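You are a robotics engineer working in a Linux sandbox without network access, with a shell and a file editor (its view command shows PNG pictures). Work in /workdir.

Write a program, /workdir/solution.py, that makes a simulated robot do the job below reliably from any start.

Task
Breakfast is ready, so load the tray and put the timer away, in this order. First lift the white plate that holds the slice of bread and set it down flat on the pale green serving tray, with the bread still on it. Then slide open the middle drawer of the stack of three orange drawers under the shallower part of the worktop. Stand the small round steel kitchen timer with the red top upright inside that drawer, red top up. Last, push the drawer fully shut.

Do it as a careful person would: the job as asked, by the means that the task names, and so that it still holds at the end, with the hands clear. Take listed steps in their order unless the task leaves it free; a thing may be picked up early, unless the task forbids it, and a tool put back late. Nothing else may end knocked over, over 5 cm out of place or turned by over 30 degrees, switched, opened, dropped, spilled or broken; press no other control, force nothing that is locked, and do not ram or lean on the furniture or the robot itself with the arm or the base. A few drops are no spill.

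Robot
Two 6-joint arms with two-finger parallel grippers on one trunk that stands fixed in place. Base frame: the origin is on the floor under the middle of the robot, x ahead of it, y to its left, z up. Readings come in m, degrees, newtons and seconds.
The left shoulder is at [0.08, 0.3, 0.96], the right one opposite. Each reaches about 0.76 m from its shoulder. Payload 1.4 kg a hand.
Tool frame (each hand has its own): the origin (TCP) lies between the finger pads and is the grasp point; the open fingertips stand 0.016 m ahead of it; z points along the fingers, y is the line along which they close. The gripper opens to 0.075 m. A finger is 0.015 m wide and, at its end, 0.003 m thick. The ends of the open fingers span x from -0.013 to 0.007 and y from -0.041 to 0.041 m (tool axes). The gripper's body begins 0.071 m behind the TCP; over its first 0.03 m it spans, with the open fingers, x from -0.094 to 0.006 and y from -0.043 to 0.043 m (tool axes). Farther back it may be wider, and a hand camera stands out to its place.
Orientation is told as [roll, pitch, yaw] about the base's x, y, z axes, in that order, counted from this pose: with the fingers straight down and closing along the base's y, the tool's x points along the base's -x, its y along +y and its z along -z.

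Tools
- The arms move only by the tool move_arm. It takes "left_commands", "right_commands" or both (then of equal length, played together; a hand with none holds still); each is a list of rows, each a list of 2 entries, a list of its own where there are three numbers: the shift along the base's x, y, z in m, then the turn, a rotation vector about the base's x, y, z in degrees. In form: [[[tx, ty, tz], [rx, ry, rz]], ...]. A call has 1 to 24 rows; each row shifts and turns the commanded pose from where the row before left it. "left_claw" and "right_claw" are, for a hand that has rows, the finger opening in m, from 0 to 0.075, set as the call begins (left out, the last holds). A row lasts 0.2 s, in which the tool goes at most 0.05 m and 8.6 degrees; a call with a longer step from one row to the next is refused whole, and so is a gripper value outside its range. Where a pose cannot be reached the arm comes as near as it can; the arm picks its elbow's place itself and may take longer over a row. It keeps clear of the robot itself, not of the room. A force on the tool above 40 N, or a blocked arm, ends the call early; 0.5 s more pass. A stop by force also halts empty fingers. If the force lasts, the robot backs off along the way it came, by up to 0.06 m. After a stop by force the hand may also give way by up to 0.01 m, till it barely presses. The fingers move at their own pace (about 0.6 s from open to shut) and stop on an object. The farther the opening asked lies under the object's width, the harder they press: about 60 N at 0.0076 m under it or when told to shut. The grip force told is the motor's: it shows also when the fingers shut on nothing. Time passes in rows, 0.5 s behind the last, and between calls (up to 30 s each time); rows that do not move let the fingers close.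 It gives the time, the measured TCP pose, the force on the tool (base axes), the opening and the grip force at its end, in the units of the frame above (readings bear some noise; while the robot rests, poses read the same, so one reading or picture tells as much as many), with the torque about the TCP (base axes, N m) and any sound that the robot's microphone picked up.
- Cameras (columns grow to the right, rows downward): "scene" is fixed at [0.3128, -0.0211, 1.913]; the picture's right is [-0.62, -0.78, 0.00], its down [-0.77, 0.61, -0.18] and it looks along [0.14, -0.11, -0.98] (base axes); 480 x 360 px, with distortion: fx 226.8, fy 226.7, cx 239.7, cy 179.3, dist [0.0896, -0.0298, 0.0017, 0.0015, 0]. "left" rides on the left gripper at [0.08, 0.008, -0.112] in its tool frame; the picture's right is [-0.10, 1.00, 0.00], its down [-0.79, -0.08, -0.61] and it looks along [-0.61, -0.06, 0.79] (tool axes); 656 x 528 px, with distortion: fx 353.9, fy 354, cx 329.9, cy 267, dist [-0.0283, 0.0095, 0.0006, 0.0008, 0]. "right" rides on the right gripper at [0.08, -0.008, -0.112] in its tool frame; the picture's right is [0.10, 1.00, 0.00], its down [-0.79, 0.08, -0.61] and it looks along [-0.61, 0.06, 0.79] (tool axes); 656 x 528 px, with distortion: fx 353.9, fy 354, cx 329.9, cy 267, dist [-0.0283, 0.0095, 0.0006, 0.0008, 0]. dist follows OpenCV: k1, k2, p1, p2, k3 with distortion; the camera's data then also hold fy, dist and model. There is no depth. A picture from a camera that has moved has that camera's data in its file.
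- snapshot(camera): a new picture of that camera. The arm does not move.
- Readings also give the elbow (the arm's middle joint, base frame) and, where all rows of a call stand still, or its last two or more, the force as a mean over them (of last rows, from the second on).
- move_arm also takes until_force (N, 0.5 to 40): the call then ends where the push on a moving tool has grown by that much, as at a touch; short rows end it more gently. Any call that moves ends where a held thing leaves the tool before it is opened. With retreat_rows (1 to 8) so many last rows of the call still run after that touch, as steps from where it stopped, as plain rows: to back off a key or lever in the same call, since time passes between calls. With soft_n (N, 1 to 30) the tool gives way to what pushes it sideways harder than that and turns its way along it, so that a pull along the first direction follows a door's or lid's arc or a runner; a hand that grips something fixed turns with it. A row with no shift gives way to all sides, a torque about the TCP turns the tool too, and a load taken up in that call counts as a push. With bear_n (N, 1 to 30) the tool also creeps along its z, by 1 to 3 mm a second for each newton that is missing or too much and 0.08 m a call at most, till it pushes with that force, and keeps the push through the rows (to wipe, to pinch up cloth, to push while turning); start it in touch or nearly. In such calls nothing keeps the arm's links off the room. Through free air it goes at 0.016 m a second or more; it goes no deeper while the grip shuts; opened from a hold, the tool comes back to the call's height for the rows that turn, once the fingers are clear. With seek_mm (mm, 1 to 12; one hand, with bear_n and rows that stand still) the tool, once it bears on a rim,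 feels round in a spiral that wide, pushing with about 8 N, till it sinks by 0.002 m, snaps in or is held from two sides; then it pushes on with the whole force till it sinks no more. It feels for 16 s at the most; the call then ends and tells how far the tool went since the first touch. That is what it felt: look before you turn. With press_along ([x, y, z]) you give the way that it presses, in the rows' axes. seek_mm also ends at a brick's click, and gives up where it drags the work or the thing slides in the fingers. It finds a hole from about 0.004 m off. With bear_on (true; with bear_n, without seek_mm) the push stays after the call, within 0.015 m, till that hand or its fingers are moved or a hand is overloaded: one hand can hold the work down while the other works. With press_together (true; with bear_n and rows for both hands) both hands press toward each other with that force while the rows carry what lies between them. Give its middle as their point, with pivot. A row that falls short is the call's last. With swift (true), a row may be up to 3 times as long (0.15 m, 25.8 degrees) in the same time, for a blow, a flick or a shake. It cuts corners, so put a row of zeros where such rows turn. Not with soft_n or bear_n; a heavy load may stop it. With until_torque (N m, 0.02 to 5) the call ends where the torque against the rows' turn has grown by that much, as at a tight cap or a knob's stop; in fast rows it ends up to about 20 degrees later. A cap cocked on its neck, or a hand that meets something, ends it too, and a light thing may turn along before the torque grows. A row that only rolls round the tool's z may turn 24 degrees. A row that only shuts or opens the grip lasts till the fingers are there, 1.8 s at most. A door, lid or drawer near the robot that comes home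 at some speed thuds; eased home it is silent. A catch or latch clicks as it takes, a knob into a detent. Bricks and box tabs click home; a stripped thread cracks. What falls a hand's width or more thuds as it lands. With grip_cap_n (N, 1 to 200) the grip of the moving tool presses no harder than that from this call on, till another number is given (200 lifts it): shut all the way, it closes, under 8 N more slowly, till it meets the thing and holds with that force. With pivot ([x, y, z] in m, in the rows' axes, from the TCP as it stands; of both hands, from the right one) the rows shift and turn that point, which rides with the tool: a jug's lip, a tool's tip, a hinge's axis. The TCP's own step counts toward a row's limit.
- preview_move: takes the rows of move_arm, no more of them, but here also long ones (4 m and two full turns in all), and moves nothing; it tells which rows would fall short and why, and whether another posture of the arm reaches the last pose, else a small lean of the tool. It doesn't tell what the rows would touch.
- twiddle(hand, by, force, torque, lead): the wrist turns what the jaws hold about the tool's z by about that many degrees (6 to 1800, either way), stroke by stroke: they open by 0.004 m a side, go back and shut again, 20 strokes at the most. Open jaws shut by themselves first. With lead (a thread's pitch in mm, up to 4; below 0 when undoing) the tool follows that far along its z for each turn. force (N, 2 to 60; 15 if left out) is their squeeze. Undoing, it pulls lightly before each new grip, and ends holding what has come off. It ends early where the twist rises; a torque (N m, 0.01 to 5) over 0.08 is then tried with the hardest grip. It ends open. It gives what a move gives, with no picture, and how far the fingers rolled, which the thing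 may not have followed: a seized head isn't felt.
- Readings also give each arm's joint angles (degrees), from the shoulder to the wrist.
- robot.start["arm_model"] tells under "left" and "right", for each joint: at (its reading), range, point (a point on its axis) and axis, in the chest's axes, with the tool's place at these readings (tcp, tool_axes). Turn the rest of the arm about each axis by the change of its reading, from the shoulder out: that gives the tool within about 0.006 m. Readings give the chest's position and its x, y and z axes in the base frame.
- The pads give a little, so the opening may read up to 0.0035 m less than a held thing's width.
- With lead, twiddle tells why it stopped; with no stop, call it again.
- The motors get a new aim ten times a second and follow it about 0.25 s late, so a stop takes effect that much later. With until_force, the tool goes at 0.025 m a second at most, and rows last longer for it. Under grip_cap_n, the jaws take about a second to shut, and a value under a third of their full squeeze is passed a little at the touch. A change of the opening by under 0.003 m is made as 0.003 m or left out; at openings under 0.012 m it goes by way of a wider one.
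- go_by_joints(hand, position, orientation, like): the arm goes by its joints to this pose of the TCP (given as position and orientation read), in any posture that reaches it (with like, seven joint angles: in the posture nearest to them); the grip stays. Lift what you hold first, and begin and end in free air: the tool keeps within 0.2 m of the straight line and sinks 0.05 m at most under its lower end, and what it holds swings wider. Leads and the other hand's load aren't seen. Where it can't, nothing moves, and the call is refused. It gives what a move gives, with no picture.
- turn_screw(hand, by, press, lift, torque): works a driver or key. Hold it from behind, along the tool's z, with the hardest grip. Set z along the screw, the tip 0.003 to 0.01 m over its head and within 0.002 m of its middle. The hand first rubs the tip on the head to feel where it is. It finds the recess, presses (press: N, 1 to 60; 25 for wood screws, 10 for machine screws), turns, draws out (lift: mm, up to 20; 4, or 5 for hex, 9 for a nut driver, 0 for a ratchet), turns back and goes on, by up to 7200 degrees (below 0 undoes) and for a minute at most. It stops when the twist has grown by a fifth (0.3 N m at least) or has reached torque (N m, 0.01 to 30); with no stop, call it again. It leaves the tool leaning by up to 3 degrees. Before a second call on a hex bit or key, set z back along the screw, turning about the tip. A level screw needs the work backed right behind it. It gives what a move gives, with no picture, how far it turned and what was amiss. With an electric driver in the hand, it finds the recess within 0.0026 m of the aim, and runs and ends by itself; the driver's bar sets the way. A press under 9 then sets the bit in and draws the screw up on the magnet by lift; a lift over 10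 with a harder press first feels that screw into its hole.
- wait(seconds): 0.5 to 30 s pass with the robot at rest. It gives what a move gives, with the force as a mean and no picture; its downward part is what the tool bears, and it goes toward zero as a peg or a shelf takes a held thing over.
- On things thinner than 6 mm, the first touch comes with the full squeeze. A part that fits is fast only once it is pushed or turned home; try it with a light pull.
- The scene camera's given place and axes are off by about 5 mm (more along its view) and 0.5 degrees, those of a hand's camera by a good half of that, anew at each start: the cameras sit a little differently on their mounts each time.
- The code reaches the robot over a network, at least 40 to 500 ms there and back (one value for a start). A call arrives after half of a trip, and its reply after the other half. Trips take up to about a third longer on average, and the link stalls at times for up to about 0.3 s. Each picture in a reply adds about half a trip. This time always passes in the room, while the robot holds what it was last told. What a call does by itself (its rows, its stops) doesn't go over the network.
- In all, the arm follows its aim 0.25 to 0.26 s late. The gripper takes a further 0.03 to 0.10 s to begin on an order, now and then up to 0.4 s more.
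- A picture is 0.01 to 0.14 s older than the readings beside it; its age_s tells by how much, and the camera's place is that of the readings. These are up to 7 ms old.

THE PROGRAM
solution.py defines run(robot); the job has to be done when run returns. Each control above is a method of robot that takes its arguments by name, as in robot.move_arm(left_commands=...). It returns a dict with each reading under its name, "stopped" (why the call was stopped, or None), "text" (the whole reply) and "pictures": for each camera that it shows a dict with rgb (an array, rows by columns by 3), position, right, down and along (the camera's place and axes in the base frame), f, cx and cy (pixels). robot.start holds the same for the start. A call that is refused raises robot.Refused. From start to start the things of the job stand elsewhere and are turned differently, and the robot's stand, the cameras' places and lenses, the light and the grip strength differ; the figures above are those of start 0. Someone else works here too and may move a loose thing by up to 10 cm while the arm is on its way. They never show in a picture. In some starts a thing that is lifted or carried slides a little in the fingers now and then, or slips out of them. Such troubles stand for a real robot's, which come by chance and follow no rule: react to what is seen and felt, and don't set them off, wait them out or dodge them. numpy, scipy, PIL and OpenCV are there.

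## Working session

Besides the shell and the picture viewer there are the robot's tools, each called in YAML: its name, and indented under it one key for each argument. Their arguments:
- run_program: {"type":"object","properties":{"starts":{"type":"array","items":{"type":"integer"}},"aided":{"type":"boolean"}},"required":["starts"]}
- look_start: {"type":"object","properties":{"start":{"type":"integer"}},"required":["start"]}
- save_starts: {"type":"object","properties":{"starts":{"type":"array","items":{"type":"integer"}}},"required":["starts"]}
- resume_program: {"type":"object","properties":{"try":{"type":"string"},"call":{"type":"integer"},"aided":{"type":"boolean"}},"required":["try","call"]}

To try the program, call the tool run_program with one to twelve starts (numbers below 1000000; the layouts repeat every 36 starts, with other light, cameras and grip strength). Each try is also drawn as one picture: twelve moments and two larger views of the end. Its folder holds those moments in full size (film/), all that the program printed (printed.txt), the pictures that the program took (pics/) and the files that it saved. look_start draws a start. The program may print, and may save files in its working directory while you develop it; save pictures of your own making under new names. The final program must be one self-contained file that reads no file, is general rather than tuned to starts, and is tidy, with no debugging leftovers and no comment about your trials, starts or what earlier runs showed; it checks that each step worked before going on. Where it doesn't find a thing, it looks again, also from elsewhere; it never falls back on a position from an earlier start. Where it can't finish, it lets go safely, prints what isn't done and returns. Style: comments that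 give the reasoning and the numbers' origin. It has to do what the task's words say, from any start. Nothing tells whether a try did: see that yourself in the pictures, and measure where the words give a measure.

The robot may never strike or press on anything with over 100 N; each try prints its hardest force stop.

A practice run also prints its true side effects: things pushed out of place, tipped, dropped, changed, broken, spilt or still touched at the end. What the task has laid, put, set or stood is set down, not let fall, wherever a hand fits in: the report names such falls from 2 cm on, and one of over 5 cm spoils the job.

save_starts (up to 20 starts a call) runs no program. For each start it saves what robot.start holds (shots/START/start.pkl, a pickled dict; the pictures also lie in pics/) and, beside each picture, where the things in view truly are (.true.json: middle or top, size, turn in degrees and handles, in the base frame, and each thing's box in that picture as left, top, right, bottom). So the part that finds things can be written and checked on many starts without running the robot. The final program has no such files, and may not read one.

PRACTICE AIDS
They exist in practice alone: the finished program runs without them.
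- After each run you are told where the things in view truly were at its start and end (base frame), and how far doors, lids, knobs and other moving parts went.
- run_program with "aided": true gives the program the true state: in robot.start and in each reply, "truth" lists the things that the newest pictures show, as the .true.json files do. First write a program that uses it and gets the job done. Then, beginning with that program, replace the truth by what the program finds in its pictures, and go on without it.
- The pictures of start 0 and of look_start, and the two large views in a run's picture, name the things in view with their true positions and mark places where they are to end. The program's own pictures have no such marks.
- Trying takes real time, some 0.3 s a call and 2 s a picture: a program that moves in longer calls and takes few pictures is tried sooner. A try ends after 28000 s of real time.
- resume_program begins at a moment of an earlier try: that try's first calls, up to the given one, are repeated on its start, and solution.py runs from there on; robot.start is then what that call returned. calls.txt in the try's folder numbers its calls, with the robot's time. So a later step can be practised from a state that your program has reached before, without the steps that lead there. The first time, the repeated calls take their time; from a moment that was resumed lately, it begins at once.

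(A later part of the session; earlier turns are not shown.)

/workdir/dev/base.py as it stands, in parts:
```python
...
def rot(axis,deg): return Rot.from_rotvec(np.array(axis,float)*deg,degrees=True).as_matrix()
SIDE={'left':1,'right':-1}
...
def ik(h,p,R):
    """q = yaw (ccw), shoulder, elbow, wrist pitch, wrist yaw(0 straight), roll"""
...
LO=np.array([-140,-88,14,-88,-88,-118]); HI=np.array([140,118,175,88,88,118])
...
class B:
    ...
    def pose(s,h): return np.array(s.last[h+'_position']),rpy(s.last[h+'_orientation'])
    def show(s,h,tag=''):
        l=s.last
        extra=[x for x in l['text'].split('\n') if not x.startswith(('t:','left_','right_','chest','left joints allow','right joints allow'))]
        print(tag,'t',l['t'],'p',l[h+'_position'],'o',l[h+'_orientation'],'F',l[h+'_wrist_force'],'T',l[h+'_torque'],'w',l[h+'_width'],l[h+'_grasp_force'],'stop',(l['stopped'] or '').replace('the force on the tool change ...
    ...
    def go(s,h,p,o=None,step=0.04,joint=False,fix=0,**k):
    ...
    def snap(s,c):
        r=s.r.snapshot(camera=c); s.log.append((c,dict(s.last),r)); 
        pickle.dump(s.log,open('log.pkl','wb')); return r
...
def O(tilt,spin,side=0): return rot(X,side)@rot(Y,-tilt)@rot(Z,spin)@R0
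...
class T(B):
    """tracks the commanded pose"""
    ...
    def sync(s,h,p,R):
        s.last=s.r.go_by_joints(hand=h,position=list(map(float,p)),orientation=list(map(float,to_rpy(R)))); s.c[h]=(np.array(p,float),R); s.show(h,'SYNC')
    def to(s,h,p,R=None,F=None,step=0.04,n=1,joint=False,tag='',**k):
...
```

View /workdir/runs/016_start0/film.png

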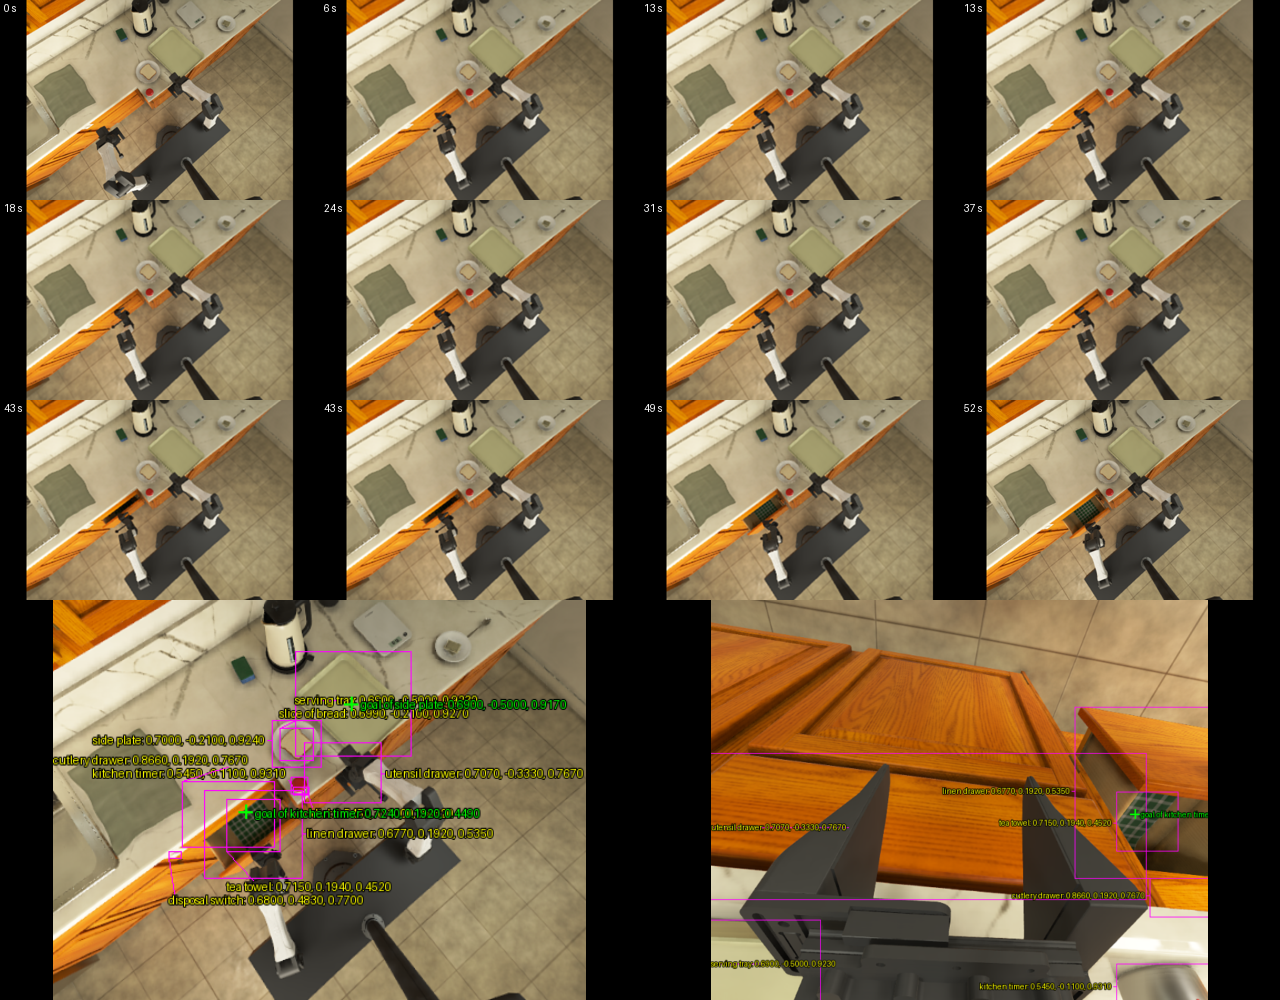

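```bash
cd /workdir; ls runs/016_start0 runs/016_start0/pics runs/016_start0/film; cat dev/mont.py; tail -n 30 runs/016_start0/printed.txt | cut -c1-260; python3 -c "
import json
for t in json.load(open('shots/0/pics/000_scene.true.json')) if False else []: print(t)
"; ls shots/0 shots/0/pics; cat shots/0/pics/*scene.true.json | head -c 5000
```

```text
runs/016_start0:
calls.txt
film
film.png
log.pkl
pics
printed.txt
solution.py

runs/016_start0/film:
00_0s.png
01_6s.png
02_13s.png
03_13s.png
04_18s.png
05_24s.png
06_31s.png
07_37s.png
08_43s.png
09_43s.png
10_49s.png
11_52s.png

runs/016_start0/pics:
000_left.json
000_left.png
000_right.json
000_right.png
000_scene.json
000_scene.png
027_left.json
027_left.png
import sys,glob
from PIL import Image,ImageDraw
# usage: mont.py out cols scale files...
out,cols,sc=sys.argv[1],int(sys.argv[2]),float(sys.argv[3]); fs=sys.argv[4:]
w,h=int(656*sc),int(528*sc)
im=Image.new('RGB',(w*cols,h*((len(fs)+cols-1)//cols)))
for j,f in enumerate(fs):
    a=Image.open(f).convert('RGB')
    if 'scene' not in f and 'film' not in f: a=a.rotate(180)
    a=a.resize((w,int(w*a.height/a.width)),Image.LANCZOS)
    ImageDraw.Draw(a).text((3,3),'/'.join(f.split('/')[-3::2]),fill=(0,255,255))
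    im.paste(a,(w*(j%cols),h*(j//cols)))
im.save(out)
    PULL [0.6799 0.2385 0.6737] [0.0289, -0.0] [-0.022  0.005 -0.023] [60.6, -0.3, -90.7] [5.3, -1.2, -1.0] 
TO [0.624 0.242 0.654] t 41.8 p [0.628, 0.2382, 0.6488] o [60.4, -0.3, -91.1] F [4.1, 0.2, -1.4] T [0.0, 0.1, -0.06] w 0.075 0.1 stop  ['stops so far: 4']
    PULL [0.6604 0.2377 0.6735] [0.048, -0.0] [-0.022  0.006 -0.021] [60.4, -0.3, -91.1] [4.1, 0.2, -1.4] 
TO [0.604 0.242 0.654] t 43.2 p [0.6081, 0.2381, 0.6484] o [60.2, -0.3, -91.2] F [3.4, 0.5, -0.8] T [0.0, 0.07, -0.06] w 0.075 0.0 stop  ['stops so far: 4']
    PULL [0.6406 0.2375 0.673 ] [0.0678, -0.0] [-0.022  0.006 -0.02 ] [60.2, -0.3, -91.2] [3.4, 0.5, -0.8] 
TO [0.584 0.242 0.654] t 44.7 p [0.588, 0.2382, 0.6481] o [60.4, -0.4, -91.2] F [4.9, -0.2, -2.0] T [0.04, 0.13, -0.05] w 0.075 0.2 stop  ['stops so far: 4']
    PULL [0.6204 0.2377 0.6728] [0.0877, -0.0] [-0.021  0.006 -0.018] [60.4, -0.4, -91.2] [4.9, -0.2, -2.0] 
TO [0.564 0.242 0.654] t 46.1 p [0.5683, 0.2377, 0.648] o [60.2, -0.4, -91.1] F [4.8, 0.6, -1.3] T [0.04, 0.2, -0.09] w 0.075 0.2 stop  ['stops so far: 4']
    PULL [0.6008 0.2372 0.6726] [0.1074, -0.0] [-0.021  0.007 -0.017] [60.2, -0.4, -91.1] [4.8, 0.6, -1.3] 
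TO [0.544 0.242 0.654] t 47.6 p [0.5478, 0.2379, 0.6478] o [60.3, -0.2, -91.1] F [3.4, 0.6, -0.5] T [-0.05, 0.13, -0.1] w 0.075 0.1 stop  ['stops so far: 4']
    PULL [0.5803 0.2374 0.6724] [0.1275, -0.0] [-0.02   0.006 -0.016] [60.3, -0.2, -91.1] [3.4, 0.6, -0.5] 
TO [0.524 0.242 0.654] t 49.0 p [0.5284, 0.2378, 0.6478] o [60.2, -0.2, -91.0] F [3.3, 0.5, -1.6] T [0.01, 0.1, -0.11] w 0.075 0.2 stop  ['stops so far: 4']
    PULL [0.5609 0.2373 0.6724] [0.1468, -0.0] [-0.02   0.007 -0.014] [60.2, -0.2, -91.0] [3.3, 0.5, -1.6] 
TO [0.504 0.242 0.654] t 50.5 p [0.5081, 0.238, 0.6474] o [59.8, -0.2, -90.9] F [3.9, 0.5, -0.2] T [0.05, 0.15, -0.11] w 0.075 0.2 stop  ['stops so far: 4']
    PULL [0.5408 0.2376 0.6718] [0.1659, -0.0] [-0.019  0.006 -0.013] [59.8, -0.2, -90.9] [3.9, 0.5, -0.2] 
TO [0.484 0.242 0.654] t 52.0 p [0.4871, 0.2381, 0.647] o [59.2, -0.1, -91.1] F [3.9, -0.1, 2.1] T [0.07, 0.17, -0.09] w 0.075 0.0 stop  ['stops so far: 4']
    PULL [0.52   0.2375 0.671 ] [0.1855, -0.0] [-0.017  0.006 -0.011] [59.2, -0.1, -91.1] [3.9, -0.1, 2.1] 
Traceback (most recent call last):
  File "solution.py", line 136, in run
    b.to(L,p,R,F=[0,0,-3],n=4); st('PULL')
    ~~~~^^^^^^^^^^^^^^^^^^^^^^
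  File "solution.py", line 93, in to
    assert margin(h,p,R)>0,(p,ik(h,p,R))
           ^^^^^^^^^^^^^^^
AssertionError: (array([0.46356765, 0.2417    , 0.65440101]), array([-21.7574104 ,  78.50808137, 130.50242811, -89.21967861,
        19.1043028 ,  79.38750997]))
shots/0:
pics
start.pkl

shots/0/pics:
000_left.json
000_left.png
000_left.true.json
000_right.json
000_right.png
000_right.true.json
000_scene.json
000_scene.png
000_scene.true.json
{"time_s": 0.0, "things": [{"name": "side plate", "centre": [0.7, -0.21, 0.924], "size": [0.2, 0.197, 0.02], "yaw": -90.0, "tilt": 0, "foot_top_z": [0.914, 0.934], "box": [197, 108, 241, 150]}, {"name": "serving tray", "top": [0.69, -0.5, 0.917], "size": [0.36, 0.27], "yaw": 6.0}, {"name": "linen drawer", "centre": [0.863, 0.192, 0.535], "handles": [[0.678, 0.192, 0.692]], "moves": "slides", "axis": [-1.0, 0.0, 0.0], "now": 0.0, "shut_open": [0.0, 0.4], "box": [130, 168, 207, 221]}, {"name": "kitchen timer", "centre": [0.545, -0.11, 0.931], "size": [0.062, 0.062, 0.034], "yaw": -90.0, "tilt": 0, "foot_top_z": [0.914, 0.948], "box": [216, 168, 230, 175]}, {"name": "dial", "centre": [0.545, -0.11, 0.962], "moves": "turns", "axis": [0.0, 0.0, -1.0], "pivot": [0.545, -0.11, 0.953], "now": 0.0, "shut_open": [0.0, 355.0], "box": [214, 159, 229, 174]}, {"name": "slice of bread", "centre": [0.699, -0.21, 0.927], "corners": [[0.751, -0.254, 0.924], [0.741, -0.157, 0.927], [0.64, -0.175, 0.931], [0.655, -0.263, 0.923]], "top_z": 0.933, "box": [204, 115, 234, 144]}, {"name": "utensil drawer", "centre": [0.707, -0.333, 0.767], "handles": [[0.52, -0.333, 0.856]], "moves": "slides", "axis": [-1.0, 0.0, 0.0], "now": 0.0, "shut_open": [0.0, 0.4], "box": [226, 128, 295, 182]}, {"name": "disposal switch", "centre": [0.68, 0.483, 0.77], "handles":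 [[0.674, 0.483, 0.787]], "moves": "turns", "axis": [0.0, 1.0, 0.0], "pivot": [0.682, 0.483, 0.77], "now": -7.0, "shut_open": [-7.0, 7.0], "box": [104, 226, 115, 232]}, {"name": "serving tray", "centre": [0.69, -0.5, 0.923], "size": [0.405, 0.312, 0.019], "yaw": 5.0, "tilt": 0, "foot_top_z": [0.914, 0.933], "box": [218, 46, 322, 140]}]}
```

```bash
cd /workdir; python3 -c "
from PIL import Image
a=Image.open('runs/016_start0/film/11_52s.png'); print(a.size)
a=a.crop((100,130,260,290)).resize((960,960),Image.LANCZOS); a.save('pics/t.png')
"
```

```text
(640, 400)
```

View /workdir/pics/t.png

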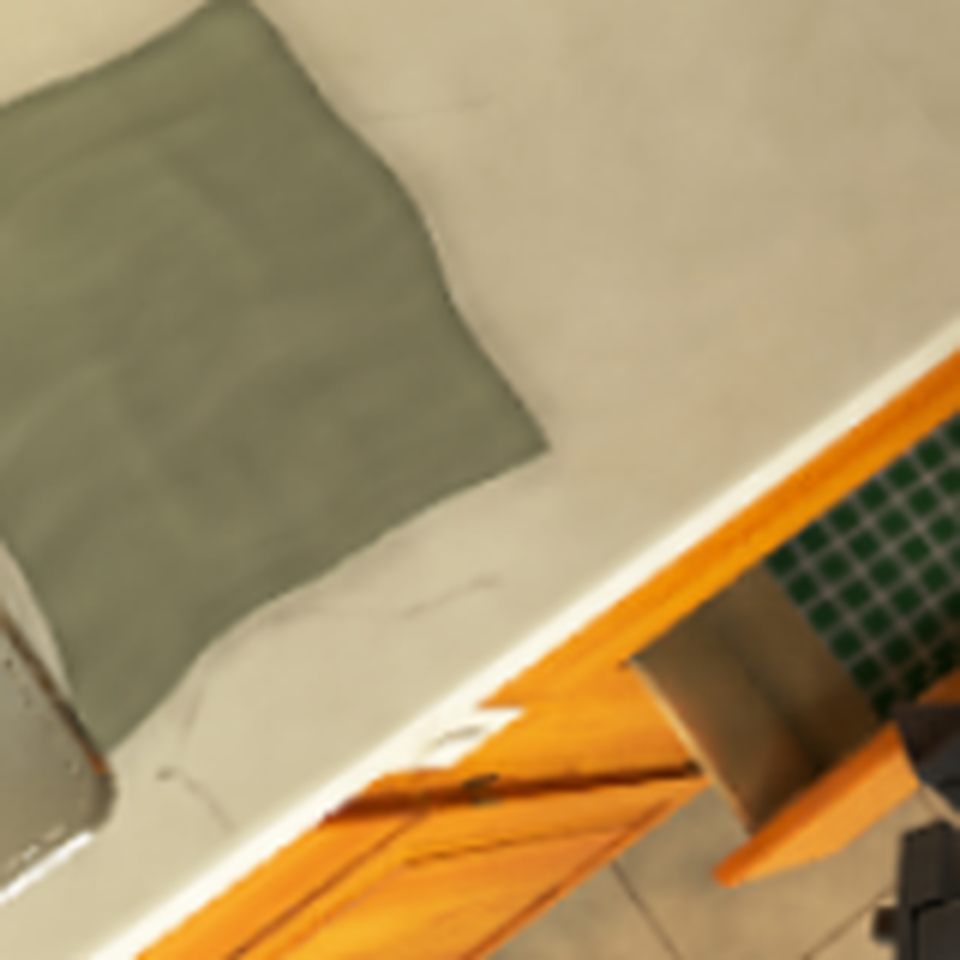

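View /workdir/runs/016_start0/pics/027_left.png

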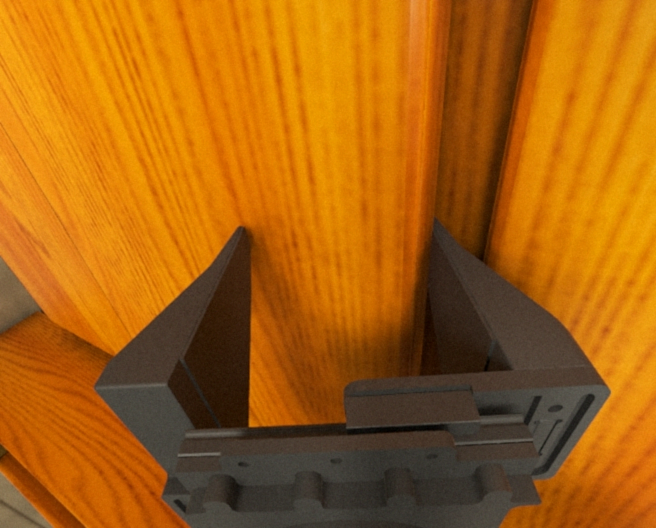

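```bash
cd /workdir; grep '^    ' runs/016_start0/printed.txt | head -24 | cut -c1-200; for r in 006 007 008 009 010 011 013 014 015; do echo == $r; sed -n '/^def run/,$p' runs/${r}_start0/solution.py | cut -c1-170 | head -40 | grep -v 'def \|print' | head -22; done
```

```text
    TIP [0.661  0.2493 0.6949] [0.0, 0.0] [-0.001  0.001 -0.007] [62.9, -0.3, -89.6] [-2.6, 0.4, 0.7] 
    IN [0.6954 0.2478 0.6819] [0.0, -0.0] [0.    0.002 0.004] [60.7, 0.2, -89.7] [1.1, 0.4, -1.2] 
    PRESS [0.6941 0.2461 0.6788] [-0.0, -0.0] [-0.039  0.007 -0.055] [60.5, 0.0, -89.5] [-3.1, 0.8, 8.8] 
    PULL [0.6902 0.2463 0.6794] [0.0003, -0.0] [-0.042  0.007 -0.054] [61.2, -0.3, -89.6] [5.1, -1.4, 1.3] 
    PULL [0.6838 0.2464 0.6789] [0.0012, -0.0] [-0.042  0.006 -0.053] [61.3, -0.3, -89.8] [3.6, -0.7, 1.9] 
    UNLOAD [0.6847 0.2471 0.6814] [0.0013, -0.0] [-0.001 -0.     0.005] [61.4, -0.1, -89.5] [4.6, -1.1, -1.6] 
    IN [0.6965 0.2454 0.6827] [0.0011, -0.0] [-0.     0.002  0.004] [60.7, 0.2, -89.3] [1.2, -0.8, -0.5] 
    PRESS [0.695  0.2425 0.6778] [0.0011, -0.0] [-0.046  0.009 -0.063] [59.9, 0.1, -89.9] [-3.3, 1.0, 9.6] 
    PULL [0.6929 0.242  0.6834] [0.0052, 0.0] [0. 0. 0.] [61.8, -0.1, -90.2] [-0.5, 0.3, 0.2] stopped in row 6 (left hand): the arm was blocked (hand on something outside); the commanded pose is now t
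    PULL [0.6852 0.2436 0.6847] [0.0063, 0.0] [0. 0. 0.] [63.0, -0.3, -90.5] [-2.0, 0.3, 1.6] stopped in row 6 (left hand): the arm was blocked (hand on something outside); the commanded pose is now t
    UNLOAD [0.6839 0.2436 0.6816] [0.0063, 0.0] [0.001 0.    0.005] [61.8, -0.2, -90.2] [2.2, -0.8, -3.8] 
    IN [0.6954 0.2435 0.683 ] [0.0057, 0.0] [-0.     0.002  0.003] [60.8, 0.0, -90.1] [1.3, -0.6, -0.3] 
    PRESS [0.6931 0.2418 0.6767] [0.0057, 0.0] [-0.045  0.008 -0.062] [60.1, 0.0, -90.4] [-0.9, 0.3, 8.4] 
    PULL [0.6926 0.2416 0.6827] [0.0086, 0.0] [0. 0. 0.] [61.8, 0.0, -90.5] [0.1, 0.2, -0.7] stopped in row 6 (left hand): the arm was blocked (hand on something outside); the commanded pose is now th
    PULL [0.6867 0.2413 0.6863] [0.0146, 0.0] [0. 0. 0.] [63.7, -0.3, -90.9] [0.5, 0.1, -0.6] stopped in row 6 (left hand): the arm was blocked (hand on something outside); the commanded pose is now t
    UNLOAD [0.6843 0.2419 0.6802] [0.0146, 0.0] [ 0.003 -0.001  0.006] [61.3, -0.1, -90.3] [-0.1, 0.6, -1.5] 
    IN [0.6963 0.2417 0.6829] [0.0146, -0.0] [-0.     0.002  0.003] [60.5, 0.5, -89.7] [3.3, -1.5, -4.4] 
    PRESS [0.6952 0.2398 0.6725] [0.0146, -0.0] [-0.018  0.004 -0.024] [59.2, 0.2, -90.1] [-1.3, 0.1, 4.9] 
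    PULL [0.6799 0.2385 0.6737] [0.0289, -0.0] [-0.022  0.005 -0.023] [60.6, -0.3, -90.7] [5.3, -1.2, -1.0] 
    PULL [0.6604 0.2377 0.6735] [0.048, -0.0] [-0.022  0.006 -0.021] [60.4, -0.3, -91.1] [4.1, 0.2, -1.4] 
    PULL [0.6406 0.2375 0.673 ] [0.0678, -0.0] [-0.022  0.006 -0.02 ] [60.2, -0.3, -91.2] [3.4, 0.5, -0.8] 
    PULL [0.6204 0.2377 0.6728] [0.0877, -0.0] [-0.021  0.006 -0.018] [60.4, -0.4, -91.2] [4.9, -0.2, -2.0] 
    PULL [0.6008 0.2372 0.6726] [0.1074, -0.0] [-0.021  0.007 -0.017] [60.2, -0.4, -91.1] [4.8, 0.6, -1.3] 
    PULL [0.5803 0.2374 0.6724] [0.1275, -0.0] [-0.02   0.006 -0.016] [60.3, -0.2, -91.1] [3.4, 0.6, -0.5] 
== 006
    b=B(robot)
    L='left'
    X,Y,Z=np.eye(3)
    b.go(L,[0.50,0.3,0.72],O(20,-70),claw=0.075)
    b.go(L,[0.62,0.30,0.66],O(25,-70),fix=1); b.snap(L)
    b.go(L,[0.625,0.38,0.65],O(30,-75)); b.snap(L)
    b.go(L,[0.625,0.42,0.63],O(30,-80,-20)); b.snap(L)
    b.go(L,[0.625,0.20,0.65],O(30,-70,0)); b.snap(L)
    b.go(L,[0.58,0.20,0.68],O(25,0,0)); b.snap(L)
    b.go(L,[0.62,0.20,0.66],O(40,0,0)); b.snap(L)
    b.go(L,[0.40,0.20,0.66],O(35,0,0)); b.snap(L)
    b.go(L,[0.42,0.20,0.55],O(35,0,0)); b.snap(L)
== 007
    b=B(robot)
    L='left'
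    X,Y,Z=np.eye(3)
    R=O(70,-90)
        p,Rr=b.pose(L); return (p+0.016*Rr[:,2]).round(4)
    b.go(L,[0.55,0.25,0.72],R,claw=0.0,joint=True)
    for z in [0.67,0.69,0.70,0.71,0.72,0.73,0.745]:
        b.go(L,[0.635,0.25,z],R,fix=1)
        if z in(0.71,0.67): b.snap(L)
        b.shift(L,[-0.03,0,0],2)
== 008
    b=B(robot)
    L='left'
    X,Y,Z=np.eye(3)
    R=O(75,-90)
        p,Rr=b.pose(L); return (p+0.016*Rr[:,2]).round(4)
    b.go(L,[0.55,0.25,0.72],R,claw=0.0,joint=True)
    for z in [0.67,0.68,0.685,0.69,0.695,0.70,0.705,0.71,0.715,0.73]:
        b.go(L,[0.60,0.25,z],R)
        b.go(L,[0.62,0.25,z],R)
        b.go(L,[0.64,0.25,z],R)
        if z in(0.69,0.695,0.70,0.705): b.snap(L)
        b.shift(L,[-0.03,0,0],2)
== 009
    b=B(robot)
    L='left'
    X,Y,Z=np.eye(3)
    R=O(70,-90)
        p,Rr=b.pose(L); return (p+0.016*Rr[:,2]).round(4)
    b.go(L,[0.58,0.25,0.72],R,claw=0.0,joint=True)
    for z in [0.68,0.688,0.694,0.70,0.706,0.712,0.72]:
        b.go(L,[0.60,0.25,z],R)
        b.go(L,[0.62,0.25,z],R)
        b.go(L,[0.64,0.25,z],R)
        b.snap(L)
        b.shift(L,[-0.04,0,0],2)
== 010
    b=B(robot)
    L='left'
    X,Y,Z=np.eye(3)
        p,Rr=b.pose(L); return (p+0.016*Rr[:,2]).round(4)
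    R=O(70,-90)
    b.go(L,[0.58,0.25,0.72],R,claw=0.0,joint=True)
    R=O(78,-90)
    z=0.689
    b.go(L,[0.60,0.25,z],R)
    b.go(L,[0.62,0.25,z],R)
    b.go(L,[0.64,0.25,z],R)
    for i in range(4):
        b.shift(L,[-0.003,0,0]); 
        if i==0: b.snap(L)
        if i==0: b.snap(L)
        b.shift(L,[0,0,-0.008],2)
    for i in range(5):
    b.snap(L); b.snap('scene')
== 011
    b=B(robot)
    L='left'
    X,Y,Z=np.eye(3)
        p,Rr=b.pose(L); return (p+0.016*Rr[:,2]).round(4)
    R=O(70,-90)
    b.go(L,[0.58,0.25,0.72],R,claw=0.0,joint=True)
    R=O(65,-90)
    z=0.692
    b.go(L,[0.60,0.25,z],R)
    b.go(L,[0.62,0.25,z],R)
    b.go(L,[0.64,0.25,z],R)
    b.snap(L)
    for i in range(6):
    b.snap(L); b.snap('scene')
== 013
    b=B(robot); rng=np.random.default_rng(1)
    X,Y,Z=np.eye(3)
    data=[]
    h='left'
    b.go(h,[0.40,0.3,1.0],O(20,0),claw=0.0)
    for c,Rc in [([0.72,0.12,0.96],O(60,-90)),([0.72,0.12,0.96],rot(Z,-45)@O(45,-60))]:
        b.go(h,np.array(c)+[-0.03,0,0.06],Rc,joint=True)
        b.last=robot.go_by_joints(hand=h,position=list(c),orientation=list(to_rpy(Rc))); b.show(h)
        p,R=np.array(c),Rc
        for d in [[0,0,-0.01]]*10+[[0,0.008,0]]*2+[[0,-0.008,0]]*4+[[0,0.008,0]]*2+[[0,0,0.01]]*10:
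            b.rows(h,[[np.array(d)/2,np.zeros(3)]]*2); p=p+d; b.show(h,str(p.round(3)))
            if b.last['stopped']: break
            data.append((h,p,R,{k:v for k,v in b.last.items() if k not in('truth','pictures')}))
    pickle.dump(data,open('data.pkl','wb'))
== 014
    b=T(robot)
    L='left'
        p,Rr=b.pose(L); return (p+0.016*Rr[:,2]).round(4)
    R=O(60,-90)
    b.go(L,[0.58,0.25,0.72],R,claw=0.0,joint=True)
    z=0.696
    b.sync(L,[0.60,0.25,z],R)
    b.to(L,[0.64,0.25,z],step=0.02)
    p=b.pose(L)[0]-[0.003,0,0]; p[2]=0.692
    for i in range(8):
        p=p-[0.01,0,0]
    b.snap(L); b.snap('scene')
== 015
    b=T(robot)
    L='left'
    R=O(62,-90); w=0.075
        p,Rr=b.pose(L); return (p+0.016*Rr[:,2]+w/2*Rr[:,1]).round(4)
    off=0.016*R[:,2]+w/2*R[:,1]
    b.go(L,[0.58,0.25,0.70],R,claw=w,joint=True)
    z=0.687
    b.sync(L,np.array([0.63,0.25,z])-off,R)
    b.snap(L)
    p=tip()-[0.002,0,0]; p[2]=0.683; p=p-off
    for i in range(8):
        p=p-[0.008,0,0]
    b.snap(L); b.snap('scene')
```

```bash
cd /workdir/dev; sed -i 's/^        s.show(h,f.{tag or "TO"} {np.round(want,3)}.)/        if st and not "row.s line" in st and not "as was asked" in st: print("STOP",st[:90])/' base.py; tail -3 base.py
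cat > e5.py <<'E'
def run(robot):
    b=T(robot)
    L='left'
    def dr(): return [t['now'] for t in b.last['truth'] if t['name'] in('linen drawer','cutlery drawer')]
    def tip(): 
        p,Rr=b.pose(L); return (p+0.016*Rr[:,2]+b.last['left_width']/2*Rr[:,1]).round(4)
    def st(s): print(s,tip(),dr(),(b.c[L][0]-b.pose(L)[0]).round(3),b.last['left_orientation'][0],b.last['left_wrist_force'],b.last['left_width'],b.last['left_grasp_force'])
    def off(R,w): return 0.016*R[:,2]+w/2*R[:,1]
    R=O(50,-90); w=0.03
    b.go(L,[0.58,0.22,0.70],R,claw=w,joint=True)
    z=0.685
    b.sync(L,np.array([0.63,0.22,z])-off(R,w),R)
    b.to(L,np.array([0.66,0.22,z])-off(R,w),step=0.02); st('TIP')
    b.to(L,np.array([0.72,0.22,z])-off(R,w),R,step=0.005,until_force=12); st('IN')
    b.snap(L)
    p=b.c[L][0]
    for ww in (0.025,0.02,0.015,0.01,0.0):
        b.to(L,p,R,claw=ww,n=3); st('CLOSE')
    b.snap(L)
    for i in range(3):
        p=p-[0.008,0,0]
        b.to(L,p,R,n=3); st('PULL')
    # lever
    R=O(62,-90); w=0.075; z=0.687
    b.to(L,np.array([0.62,0.22,z])-off(R,w),R,claw=w)
    b.to(L,np.array([0.66,0.22,z])-off(R,w),step=0.02); st('TIP')
    b.to(L,np.array([0.72,0.22,z])-off(R,w),R,step=0.005,until_force=12); st('IN')
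    t=tip()-[0.001,0,0]; t[2]=0.682
    for a in (62,58,54,50,46,42):
        R=O(a,-90)
        b.to(L,t-off(R,w),R,F=[0,0,-3],n=4,joint=True); st('LEVER %d'%a)
    b.snap(L)
    for i in range(5):
        t=t-[0.005,0,0]
        b.to(L,t-off(R,w),R,F=[0,0,-3],n=3); st('PULL')
E
cat base.py e5.py > ../solution.py
```

```text
        elif st and "row's line" in st:
            d=p-p0; t=(s.pose(h)[0]-p0)@d/(d@d); s.c[h]=(p0+t*d,rot(rv,np.clip(t,0,1))@Ra)
        if st and not "row.s line" in st and not "as was asked" in st: print("STOP",st[:90])
```

run_program:
  starts: [0]
  aided: true

```text
start 0: the program ran to its end; ended at 40 s after 29 calls; force stops 0; side effects: linen drawer is still touched; picture: runs/017_start0/film.png
truly, at the start (base frame, m): side plate middle [0.7, -0.21, 0.924], turned -90.0 degrees; serving tray top [0.69, -0.5, 0.917], turned 6.0 degrees; linen drawer middle [0.863, 0.192, 0.535], slid to 0.0 (shut 0.0, open 0.4); kitchen timer middle [0.545, -0.11, 0.931], turned -90.0 degrees; dial middle [0.545, -0.11, 0.962], turned to 0.0 degrees (shut 0.0, open 355.0); slice of bread middle [0.699, -0.21, 0.927]; utensil drawer middle [0.707, -0.333, 0.767], slid to 0.0 (shut 0.0, open 0.4); disposal switch middle [0.68, 0.483, 0.77], turned to -7.0 degrees (shut -7.0, open 7.0); serving tray middle [0.69, -0.5, 0.923], turned 5.0 degrees
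truly, at the end (base frame, m): side plate middle [0.7, -0.21, 0.924], turned -90.0 degrees; serving tray top [0.69, -0.5, 0.917], turned 6.0 degrees; linen drawer middle [0.838, 0.192, 0.535], slid to 0.0242 (shut 0.0, open 0.4); kitchen timer middle [0.545, -0.11, 0.931], turned -90.0 degrees; cutlery drawer middle [0.866, 0.192, 0.767], slid to -0.0 (shut 0.0, open 0.4); dial middle [0.545, -0.11, 0.962], turned to 0.0 degrees (shut 0.0, open 355.0); disposal switch middle [0.68, 0.483, 0.77], turned to -7.0 degrees (shut -7.0, open 7.0); slice of bread middle [0.699, -0.21, 0.927]; tea towel middle [0.876, 0.194, 0.452], its own corners [[0.709, 0.308, 0.45], [0.711, 0.303, 0.452], [0.717, 0.304, 0.453], [0.722, 0.304, 0.455]], 26% lying open; utensil drawer middle [0.707, -0.333, 0.767], slid to 0.0 (shut 0.0, open 0.4); serving tray middle [0.69, -0.5, 0.923], turned 5.0 degrees
truly, parts that move: linen drawer slides from 0 (shut) to 400 (open) mm: 0 at the start, 0 to 24.2 on the way, 24.2 at the end; dial turns from 0 (shut) to 355 (open) degrees: 0 at the start, 0 to 0 on the way, 0 at the end; utensil drawer slides from 0 (shut) to 400 (open) mm: 0 at the start, 0 to 0 on the way, 0 at the end; disposal switch turns from -7 (shut) to 7 (open) degrees: -7 at the start, -7 to -7 on the way, -7 at the end; cutlery drawer slides from 0 (shut) to 400 (open) mm: 0 at the start, 0 to 0 on the way, -0 at the end
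stop  []
SYNC t 4.5 p [0.61, 0.2178, 0.6906] o [50.7, -0.3, -89.6] F [-5.9, 1.4, 4.7] T [-0.05, -0.09, 0.06] w 0.0304 0.1 stop  []
TIP [0.6615 0.2186 0.6928] [0.0, 0.0] [-0.001  0.002 -0.007] 50.8 [-5.9, 0.6, 3.8] 0.0304 0.0
IN [0.6887 0.2178 0.6829] [0.0002, -0.0] [0.    0.002 0.002] 48.5 [1.9, -1.1, -0.5] 0.0304 0.3
CLOSE [0.6885 0.2174 0.6829] [0.0002, -0.0] [-0.002  0.003  0.   ] 49.1 [1.7, -1.6, 0.7] 0.0255 0.1
CLOSE [0.6869 0.2172 0.6829] [-0.0, -0.0] [-0.002  0.003 -0.002] 49.6 [-0.9, -0.8, 0.0] 0.019 5.1
CLOSE [0.6852 0.2172 0.6825] [-0.0, -0.0] [-0.001  0.003 -0.003] 49.9 [-2.8, -1.3, 2.6] 0.016 11.6
STOP stopped in row 3 (left hand): the held thing left the tool; the commanded pose is now the 
CLOSE [0.6818 0.2163 0.6831] [-0.0, -0.0] [0. 0. 0.] 49.4 [-0.6, -0.5, 1.3] 0.0104 1.9
CLOSE [0.6849 0.2165 0.6841] [-0.0, -0.0] [-0.006  0.003 -0.01 ] 50.8 [-0.2, -0.2, 1.9] 0.0 45.9
PULL [0.6827 0.2169 0.6843] [0.0, -0.0] [-0.011  0.003 -0.01 ] 52.7 [6.4, -2.1, -2.5] 0.0 45.8
PULL [0.6682 0.2191 0.6766] [0.0004, -0.0] [-0.005  0.001 -0.003] 51.1 [3.0, -0.2, -1.4] 0.0 45.6
PULL [0.6504 0.2227 0.6614] [0.0004, -0.0] [ 0.004 -0.003  0.012] 48.6 [4.6, -2.1, -4.3] 0.0 46.5
TIP [0.6622 0.2178 0.6917] [0.0004, -0.0] [-0.003  0.002 -0.005] 62.6 [-4.8, 0.5, 3.9] 0.0745 0.1
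IN [0.6966 0.2175 0.6826] [0.0004, -0.0] [0.    0.002 0.004] 61.1 [-0.6, -0.6, 0.3] 0.0745 0.0
LEVER 62 [0.6964 0.2156 0.6801] [0.0004, -0.0] [-0.019  0.005 -0.028] 60.9 [-5.8, 1.0, 6.8] 0.0745 0.7
LEVER 58 [0.6963 0.2157 0.6799] [0.0005, -0.0] [-0.02   0.004 -0.026] 58.4 [-3.2, 0.0, 2.7] 0.0747 1.5
LEVER 54 [0.6948 0.2163 0.6792] [0.0028, -0.0] [-0.019  0.004 -0.024] 54.8 [-3.3, -0.9, 0.6] 0.0745 0.9
LEVER 50 [0.6927 0.2163 0.6771] [0.0066, -0.0] [-0.017  0.004 -0.022] 50.0 [-9.0, 1.1, 4.6] 0.0745 0.4
LEVER 46 [0.691  0.2154 0.6741] [0.0109, -0.0] [-0.015  0.005 -0.018] 45.2 [-6.6, 0.1, 3.3] 0.0745 0.2
LEVER 42 [0.6885 0.2141 0.6707] [0.0145, -0.0] [-0.012  0.006 -0.014] 40.1 [-7.6, 0.2, 4.9] 0.0743 0.0
PULL [0.6885 0.214  0.6709] [0.0146, -0.0] [-0.017  0.006 -0.014] 40.3 [3.0, -1.8, -0.2] 0.0745 1.2
PULL [0.6875 0.2138 0.6716] [0.0155, -0.0] [-0.021  0.006 -0.014] 41.1 [7.8, -1.6, -1.9] 0.0747 1.3
PULL [0.6834 0.2121 0.6728] [0.0183, -0.0] [-0.022  0.007 -0.014] 41.4 [10.4, -2.6, -3.7] 0.0747 2.5
PULL [0.6789 0.2134 0.6736] [0.022, -0.0] [-0.022  0.006 -0.015] 41.5 [7.6, -2.0, -2.0] 0.0747 1.4
PULL [0.6758 0.2128 0.6741] [0.0241, -0.0] [-0.024  0.007 -0.015] 41.7 [7.0, -1.7, -0.8] 0.0747 1.5
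```

```bash
cd /workdir; cat > tab.py <<'E'
import json,pickle,numpy as np
for s in range(36):
    T={}
    for c in ('scene','left','right'):
        for t in json.load(open(f'shots/{s}/pics/000_{c}.true.json'))['things']:
            T.setdefault(t['name']+('T' if 'top' in t else ''),t)
    st=pickle.load(open(f'shots/{s}/start.pkl','rb'))
    g=lambda n,k='centre': np.round(T[n][k][:2],3).tolist() if n in T else None
    d=T.get('linen drawer')
    print(s,'plate',g('side plate'),'tray',g('serving trayT','top'),T['serving trayT']['yaw'],'timer',g('kitchen timer'),'h',d and d['handles'][0],d and d['axis'][:2],'L',np.round(st['left_position'],2).tolist(),'R',np.round(st['right_position'],2).tolist())
E
python3 tab.py
```

```text
0 plate [0.7, -0.21] tray [0.69, -0.5] 6.0 timer [0.545, -0.11] h [0.678, 0.192, 0.692] [-1.0, 0.0] L [0.4, 0.3, 0.89] R [0.4, -0.3, 0.89]
1 plate [0.65, 0.14] tray [0.689, -0.156] -178.0 timer [0.495, 0.24] h [0.628, 0.542, 0.692] [-1.0, 0.0] L [0.31, 0.3, 0.89] R [0.4, -0.3, 0.89]
2 plate [0.75, -0.06] tray [0.775, -0.344] -1.0 timer [0.595, 0.04] h [0.728, 0.342, 0.692] [-1.0, 0.0] L [0.4, 0.3, 0.89] R [0.4, -0.3, 0.88]
3 plate [0.417, -0.502] tray [0.24, -0.735] -43.0 timer [0.378, -0.322] h [0.686, -0.202, 0.692] [-0.71, 0.71] L [0.4, 0.3, 0.88] R [0.48, -0.2, 0.87]
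4 plate [0.65, -0.26] tray [0.643, -0.574] 5.0 timer [0.495, -0.16] h [0.628, 0.142, 0.692] [-1.0, 0.0] L [0.4, 0.3, 0.89] R [0.4, -0.3, 0.89]
5 plate [0.75, -0.06] tray [0.75, -0.387] 8.0 timer [0.595, 0.04] h [0.728, 0.342, 0.692] [-1.0, 0.0] L [0.4, 0.3, 0.88] R [0.4, -0.3, 0.88]
6 plate [0.7, -0.11] tray [0.712, -0.417] 172.0 timer [0.545, -0.01] h [0.678, 0.292, 0.692] [-1.0, 0.0] L [0.4, 0.3, 0.89] R [0.4, -0.3, 0.88]
7 plate [0.65, -0.16] tray [0.661, -0.475] -173.0 timer [0.495, -0.06] h [0.628, 0.242, 0.692] [-1.0, 0.0] L [0.4, 0.3, 0.88] R [0.31, -0.3, 0.88]
8 plate [0.65, -0.26] tray [0.662, -0.571] 1.0 timer [0.495, -0.16] h [0.628, 0.142, 0.692] [-1.0, 0.0] L [0.4, 0.3, 0.89] R [0.4, -0.3, 0.89]
9 plate [0.65, -0.16] tray [0.622, -0.48] -7.0 timer [0.495, -0.06] h [0.628, 0.242, 0.692] [-1.0, 0.0] L [0.4, 0.3, 0.89] R [0.31, -0.3, 0.88]
10 plate [0.65, -0.26] tray [0.65, -0.574] -6.0 timer [0.495, -0.16] h [0.628, 0.142, 0.692] [-1.0, 0.0] L [0.4, 0.3, 0.89] R [0.4, -0.3, 0.89]
11 plate [0.65, -0.26] tray [0.683, -0.543] -175.0 timer [0.495, -0.16] h [0.628, 0.142, 0.692] [-1.0, 0.0] L [0.4, 0.3, 0.89] R [0.4, -0.3, 0.89]
12 plate [0.65, -0.21] tray [0.63, -0.555] -5.0 timer [0.495, -0.11] h [0.628, 0.192, 0.692] [-1.0, 0.0] L [0.4, 0.3, 0.89] R [0.4, -0.3, 0.89]
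13 plate [0.7, -0.21] tray [0.711, -0.534] 13.0 timer [0.545, -0.11] h [0.678, 0.192, 0.692] [-1.0, 0.0] L [0.39, 0.3, 0.89] R [0.4, -0.3, 0.88]
14 plate [0.65, -0.21] tray [0.656, -0.503] -177.0 timer [0.495, -0.11] h [0.628, 0.192, 0.692] [-1.0, 0.0] L [0.4, 0.3, 0.88] R [0.31, -0.3, 0.88]
15 plate [0.75, -0.06] tray [0.719, -0.346] 179.0 timer [0.595, 0.04] h [0.728, 0.342, 0.692] [-1.0, 0.0] L [0.4, 0.3, 0.88] R [0.4, -0.3, 0.88]
16 plate [0.65, -0.26] tray [0.665, -0.558] -5.0 timer [0.495, -0.16] h [0.628, 0.142, 0.692] [-1.0, 0.0] L [0.4, 0.3, 0.89] R [0.39, -0.3, 0.89]
17 plate [0.65, -0.26] tray [0.652, -0.61] -178.0 timer [0.495, -0.16] h [0.628, 0.142, 0.692] [-1.0, 0.0] L [0.4, 0.3, 0.89] R [0.4, -0.3, 0.89]
18 plate [0.65, -0.26] tray [0.671, -0.617] 4.0 timer [0.495, -0.16] h [0.628, 0.142, 0.692] [-1.0, 0.0] L [0.4, 0.3, 0.89] R [0.4, -0.3, 0.89]
19 plate [0.65, -0.16] tray [0.627, -0.48] -5.0 timer [0.495, -0.06] h [0.628, 0.242, 0.692] [-1.0, 0.0] L [0.39, 0.3, 0.89] R [0.31, -0.3, 0.88]
20 plate [0.6, -0.26] tray [0.634, -0.606] 5.0 timer [0.445, -0.16] h [0.578, 0.142, 0.692] [-1.0, 0.0] L [0.4, 0.3, 0.88] R [0.31, -0.3, 0.88]
21 plate [0.65, -0.26] tray [0.675, -0.554] -174.0 timer [0.495, -0.16] h [0.628, 0.142, 0.692] [-1.0, 0.0] L [0.4, 0.3, 0.89] R [0.4, -0.3, 0.89]
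22 plate [0.65, -0.26] tray [0.692, -0.573] -179.0 timer [0.495, -0.16] h [0.628, 0.142, 0.692] [-1.0, 0.0] L [0.39, 0.3, 0.89] R [0.4, -0.3, 0.89]
23 plate [0.65, -0.26] tray [0.629, -0.538] 0.0 timer [0.495, -0.16] h [0.628, 0.142, 0.692] [-1.0, 0.0] L [0.4, 0.3, 0.89] R [0.4, -0.3, 0.89]
24 plate [0.7, -0.01] tray [0.717, -0.342] -170.0 timer [0.545, 0.09] h [0.678, 0.392, 0.692] [-1.0, 0.0] L [0.4, 0.3, 0.89] R [0.4, -0.3, 0.88]
25 plate [0.65, -0.26] tray [0.687, -0.54] -2.0 timer [0.495, -0.16] h [0.628, 0.142, 0.692] [-1.0, 0.0] L [0.4, 0.3, 0.89] R [0.4, -0.3, 0.89]
26 plate [0.65, -0.26] tray [0.685, -0.561] 2.0 timer [0.495, -0.16] h [0.628, 0.142, 0.692] [-1.0, 0.0] L [0.4, 0.3, 0.89] R [0.4, -0.3, 0.89]
27 plate [0.65, -0.26] tray [0.672, -0.579] -2.0 timer [0.495, -0.16] h [0.628, 0.142, 0.692] [-1.0, 0.0] L [0.4, 0.3, 0.89] R [0.4, -0.3, 0.89]
28 plate [0.65, -0.26] tray [0.653, -0.562] 5.0 timer [0.495, -0.16] h [0.628, 0.142, 0.692] [-1.0, 0.0] L [0.4, 0.3, 0.89] R [0.4, -0.3, 0.89]
29 plate [0.65, -0.26] tray [0.671, -0.58] 4.0 timer [0.495, -0.16] h [0.628, 0.142, 0.692] [-1.0, 0.0] L [0.4, 0.3, 0.89] R [0.4, -0.3, 0.89]
30 plate [0.65, -0.21] tray [0.643, -0.531] -11.0 timer [0.495, -0.11] h [0.628, 0.192, 0.692] [-1.0, 0.0] L [0.4, 0.3, 0.89] R [0.31, -0.3, 0.88]
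31 plate [0.75, -0.16] tray [0.747, -0.472] -7.0 timer [0.595, -0.06] h [0.728, 0.242, 0.692] [-1.0, 0.0] L [0.4, 0.3, 0.89] R [0.4, -0.3, 0.88]
32 plate [0.65, -0.26] tray [0.608, -0.566] 178.0 timer [0.495, -0.16] h [0.628, 0.142, 0.692] [-1.0, 0.0] L [0.4, 0.3, 0.89] R [0.4, -0.3, 0.89]
33 plate [0.65, -0.26] tray [0.674, -0.569] -1.0 timer [0.495, -0.16] h [0.628, 0.142, 0.692] [-1.0, 0.0] L [0.4, 0.3, 0.89] R [0.4, -0.3, 0.89]
34 plate [0.65, -0.26] tray [0.694, -0.534] 1.0 timer [0.495, -0.16] h [0.628, 0.142, 0.692] [-1.0, 0.0] L [0.4, 0.3, 0.89] R [0.4, -0.3, 0.88]
35 plate [0.65, -0.06] tray [0.687, -0.409] 1.0 timer [0.495, 0.04] h [0.628, 0.342, 0.692] [-1.0, 0.0] L [0.4, 0.3, 0.89] R [0.31, -0.3, 0.88]
```

View /workdir/shots/0/pics/000_scene.png

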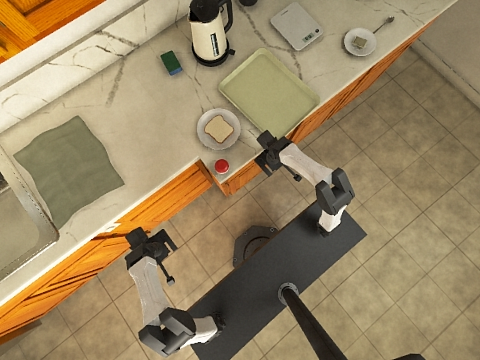

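```bash
cd /workdir/dev; cat > reach.py <<'E'
from base import *
stands={(0.678,0.192,0),(0.628,0.542,0),(0.728,0.342,0),(0.686,-0.202,-45),(0.628,0.142,0),(0.678,0.292,0),(0.628,0.242,0),(0.628,0.192,0),(0.578,0.142,0),(0.678,0.392,0),(0.728,0.242,0),(0.628,0.342,0)}
def ok(h,p,R):
    q=ik(h,p,R)
    return q is not None and min((q-LO).min(),(HI-q).min())>4 and q[2]>28
for hx,hy,a in sorted(stands):
    K=rot(Z,a); H=np.array([hx,hy,0])
    t=H+K@[-0.133,-0.302,0.936]
    s=f'{hx},{hy},{a} timer {t.round(3)[:2]}'
    for h in SIDE:
        az=np.degrees(np.arctan2(t[1]-0.3*SIDE[h],t[0]-0.06))
        th=[th for th in range(0,91,2) if ok(h,t,rot(Z,az)@O(th,0))]
        s+=f' | {h} pick {th[0] if th else None} place'
        for x,y in ((-0.10,0),(-0.15,-0.08),(-0.22,-0.08)):
            p=H+K@[x,y,0.472]
            az=np.degrees(np.arctan2(p[1]-0.3*SIDE[h],p[0]-0.06))
            th=[th for th in range(0,91,2) if ok(h,p,rot(Z,az)@O(th,0))]
            s+=f' {th[0]}-{th[-1]}' if th else ' none'
    print(s)
E
python3 reach.py
```

```text
0.578,0.142,0 timer [ 0.445 -0.16 ] | left pick 38 place 6-64 4-64 0-54 | right pick 0 place none 22-66 12-68
0.628,0.142,0 timer [ 0.495 -0.16 ] | left pick 44 place 18-68 14-68 0-60 | right pick 8 place none 34-62 20-68
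0.628,0.192,0 timer [ 0.495 -0.11 ] | left pick 36 place 14-68 8-66 0-56 | right pick 10 place none none 30-64
0.628,0.242,0 timer [ 0.495 -0.06 ] | left pick 30 place 12-68 4-64 0-54 | right pick 14 place none none 48-54
0.628,0.342,0 timer [0.495 0.04 ] | left pick 16 place 12-68 0-60 0-50 | right pick 26 place none none none
0.628,0.542,0 timer [0.495 0.24 ] | left pick 4 place 26-66 6-66 0-54 | right pick 60 place none none none
0.678,0.192,0 timer [ 0.545 -0.11 ] | left pick 46 place 26-66 20-66 4-64 | right pick 20 place none none 42-56
0.678,0.292,0 timer [ 0.545 -0.01 ] | left pick 32 place 24-66 12-68 0-58 | right pick 30 place none none none
0.678,0.392,0 timer [0.545 0.09 ] | left pick 22 place 26-66 10-68 0-56 | right pick 42 place none none none
0.686,-0.202,-45 timer [ 0.378 -0.322] | left pick 60 place none none 46-54 | right pick 0 place none 16-68 8-66
0.728,0.242,0 timer [ 0.595 -0.06 ] | left pick 48 place 42-58 28-64 10-68 | right pick 34 place none none none
0.728,0.342,0 timer [0.595 0.04 ] | left pick 36 place 40-58 24-66 6-66 | right pick 44 place none none none
```

```bash
cd /workdir/dev; cat > /tmp/a.py <<'E'
import sys; sys.path.insert(0,'/workdir/dev')
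from base import *
for p,R in [([0.50,-0.10,0.93],rot(Z,20)@O(88,90)),([0.52,-0.08,0.93],rot(Z,10)@O(85,90)),([0.50,-0.10,0.95],rot(Z,0)@O(80,90)),([0.67,-0.10,0.93],rot(Z,25)@O(55,90))]:
    print(ik('right',p,R).round())
E
python3 /tmp/a.py
cat > e6.py <<'E'
def run(robot):
    b=T(robot)
    h='right'
    def th(n): return [t for t in b.last['truth'] if t['name']==n]
    b.go(h,[0.42,-0.2,0.95],rot(Z,10)@O(60,90),joint=True,claw=0.075)
    b.sync(h,[0.48,-0.12,0.94],rot(Z,10)@O(80,90))
    b.to(h,[0.52,-0.08,0.935],rot(Z,0)@O(85,90)); b.show(h); b.snap(h)
    b.to(h,[0.52,-0.08,0.95],rot(Z,0)@O(85,90)); b.show(h); b.snap(h)
    b.to(h,[0.50,-0.10,1.02],rot(Z,15)@O(60,90)); b.show(h); b.snap(h)
    b.to(h,[0.60,-0.13,0.99],rot(Z,25)@O(55,90)); b.show(h); b.snap(h)
    b.to(h,[0.625,-0.118,0.96],rot(Z,25)@O(55,90)); b.show(h); b.snap(h); b.snap('scene')
E
cat base.py e6.py > ../solution.py
```

```text
[ 34.  35. 140. -83. -14. -89.]
[ 39.  36. 128. -69. -29. -87.]
[ 41.  27. 128. -52. -41. -81.]
[ 21.  44.  79.   2.   3. -92.]
```

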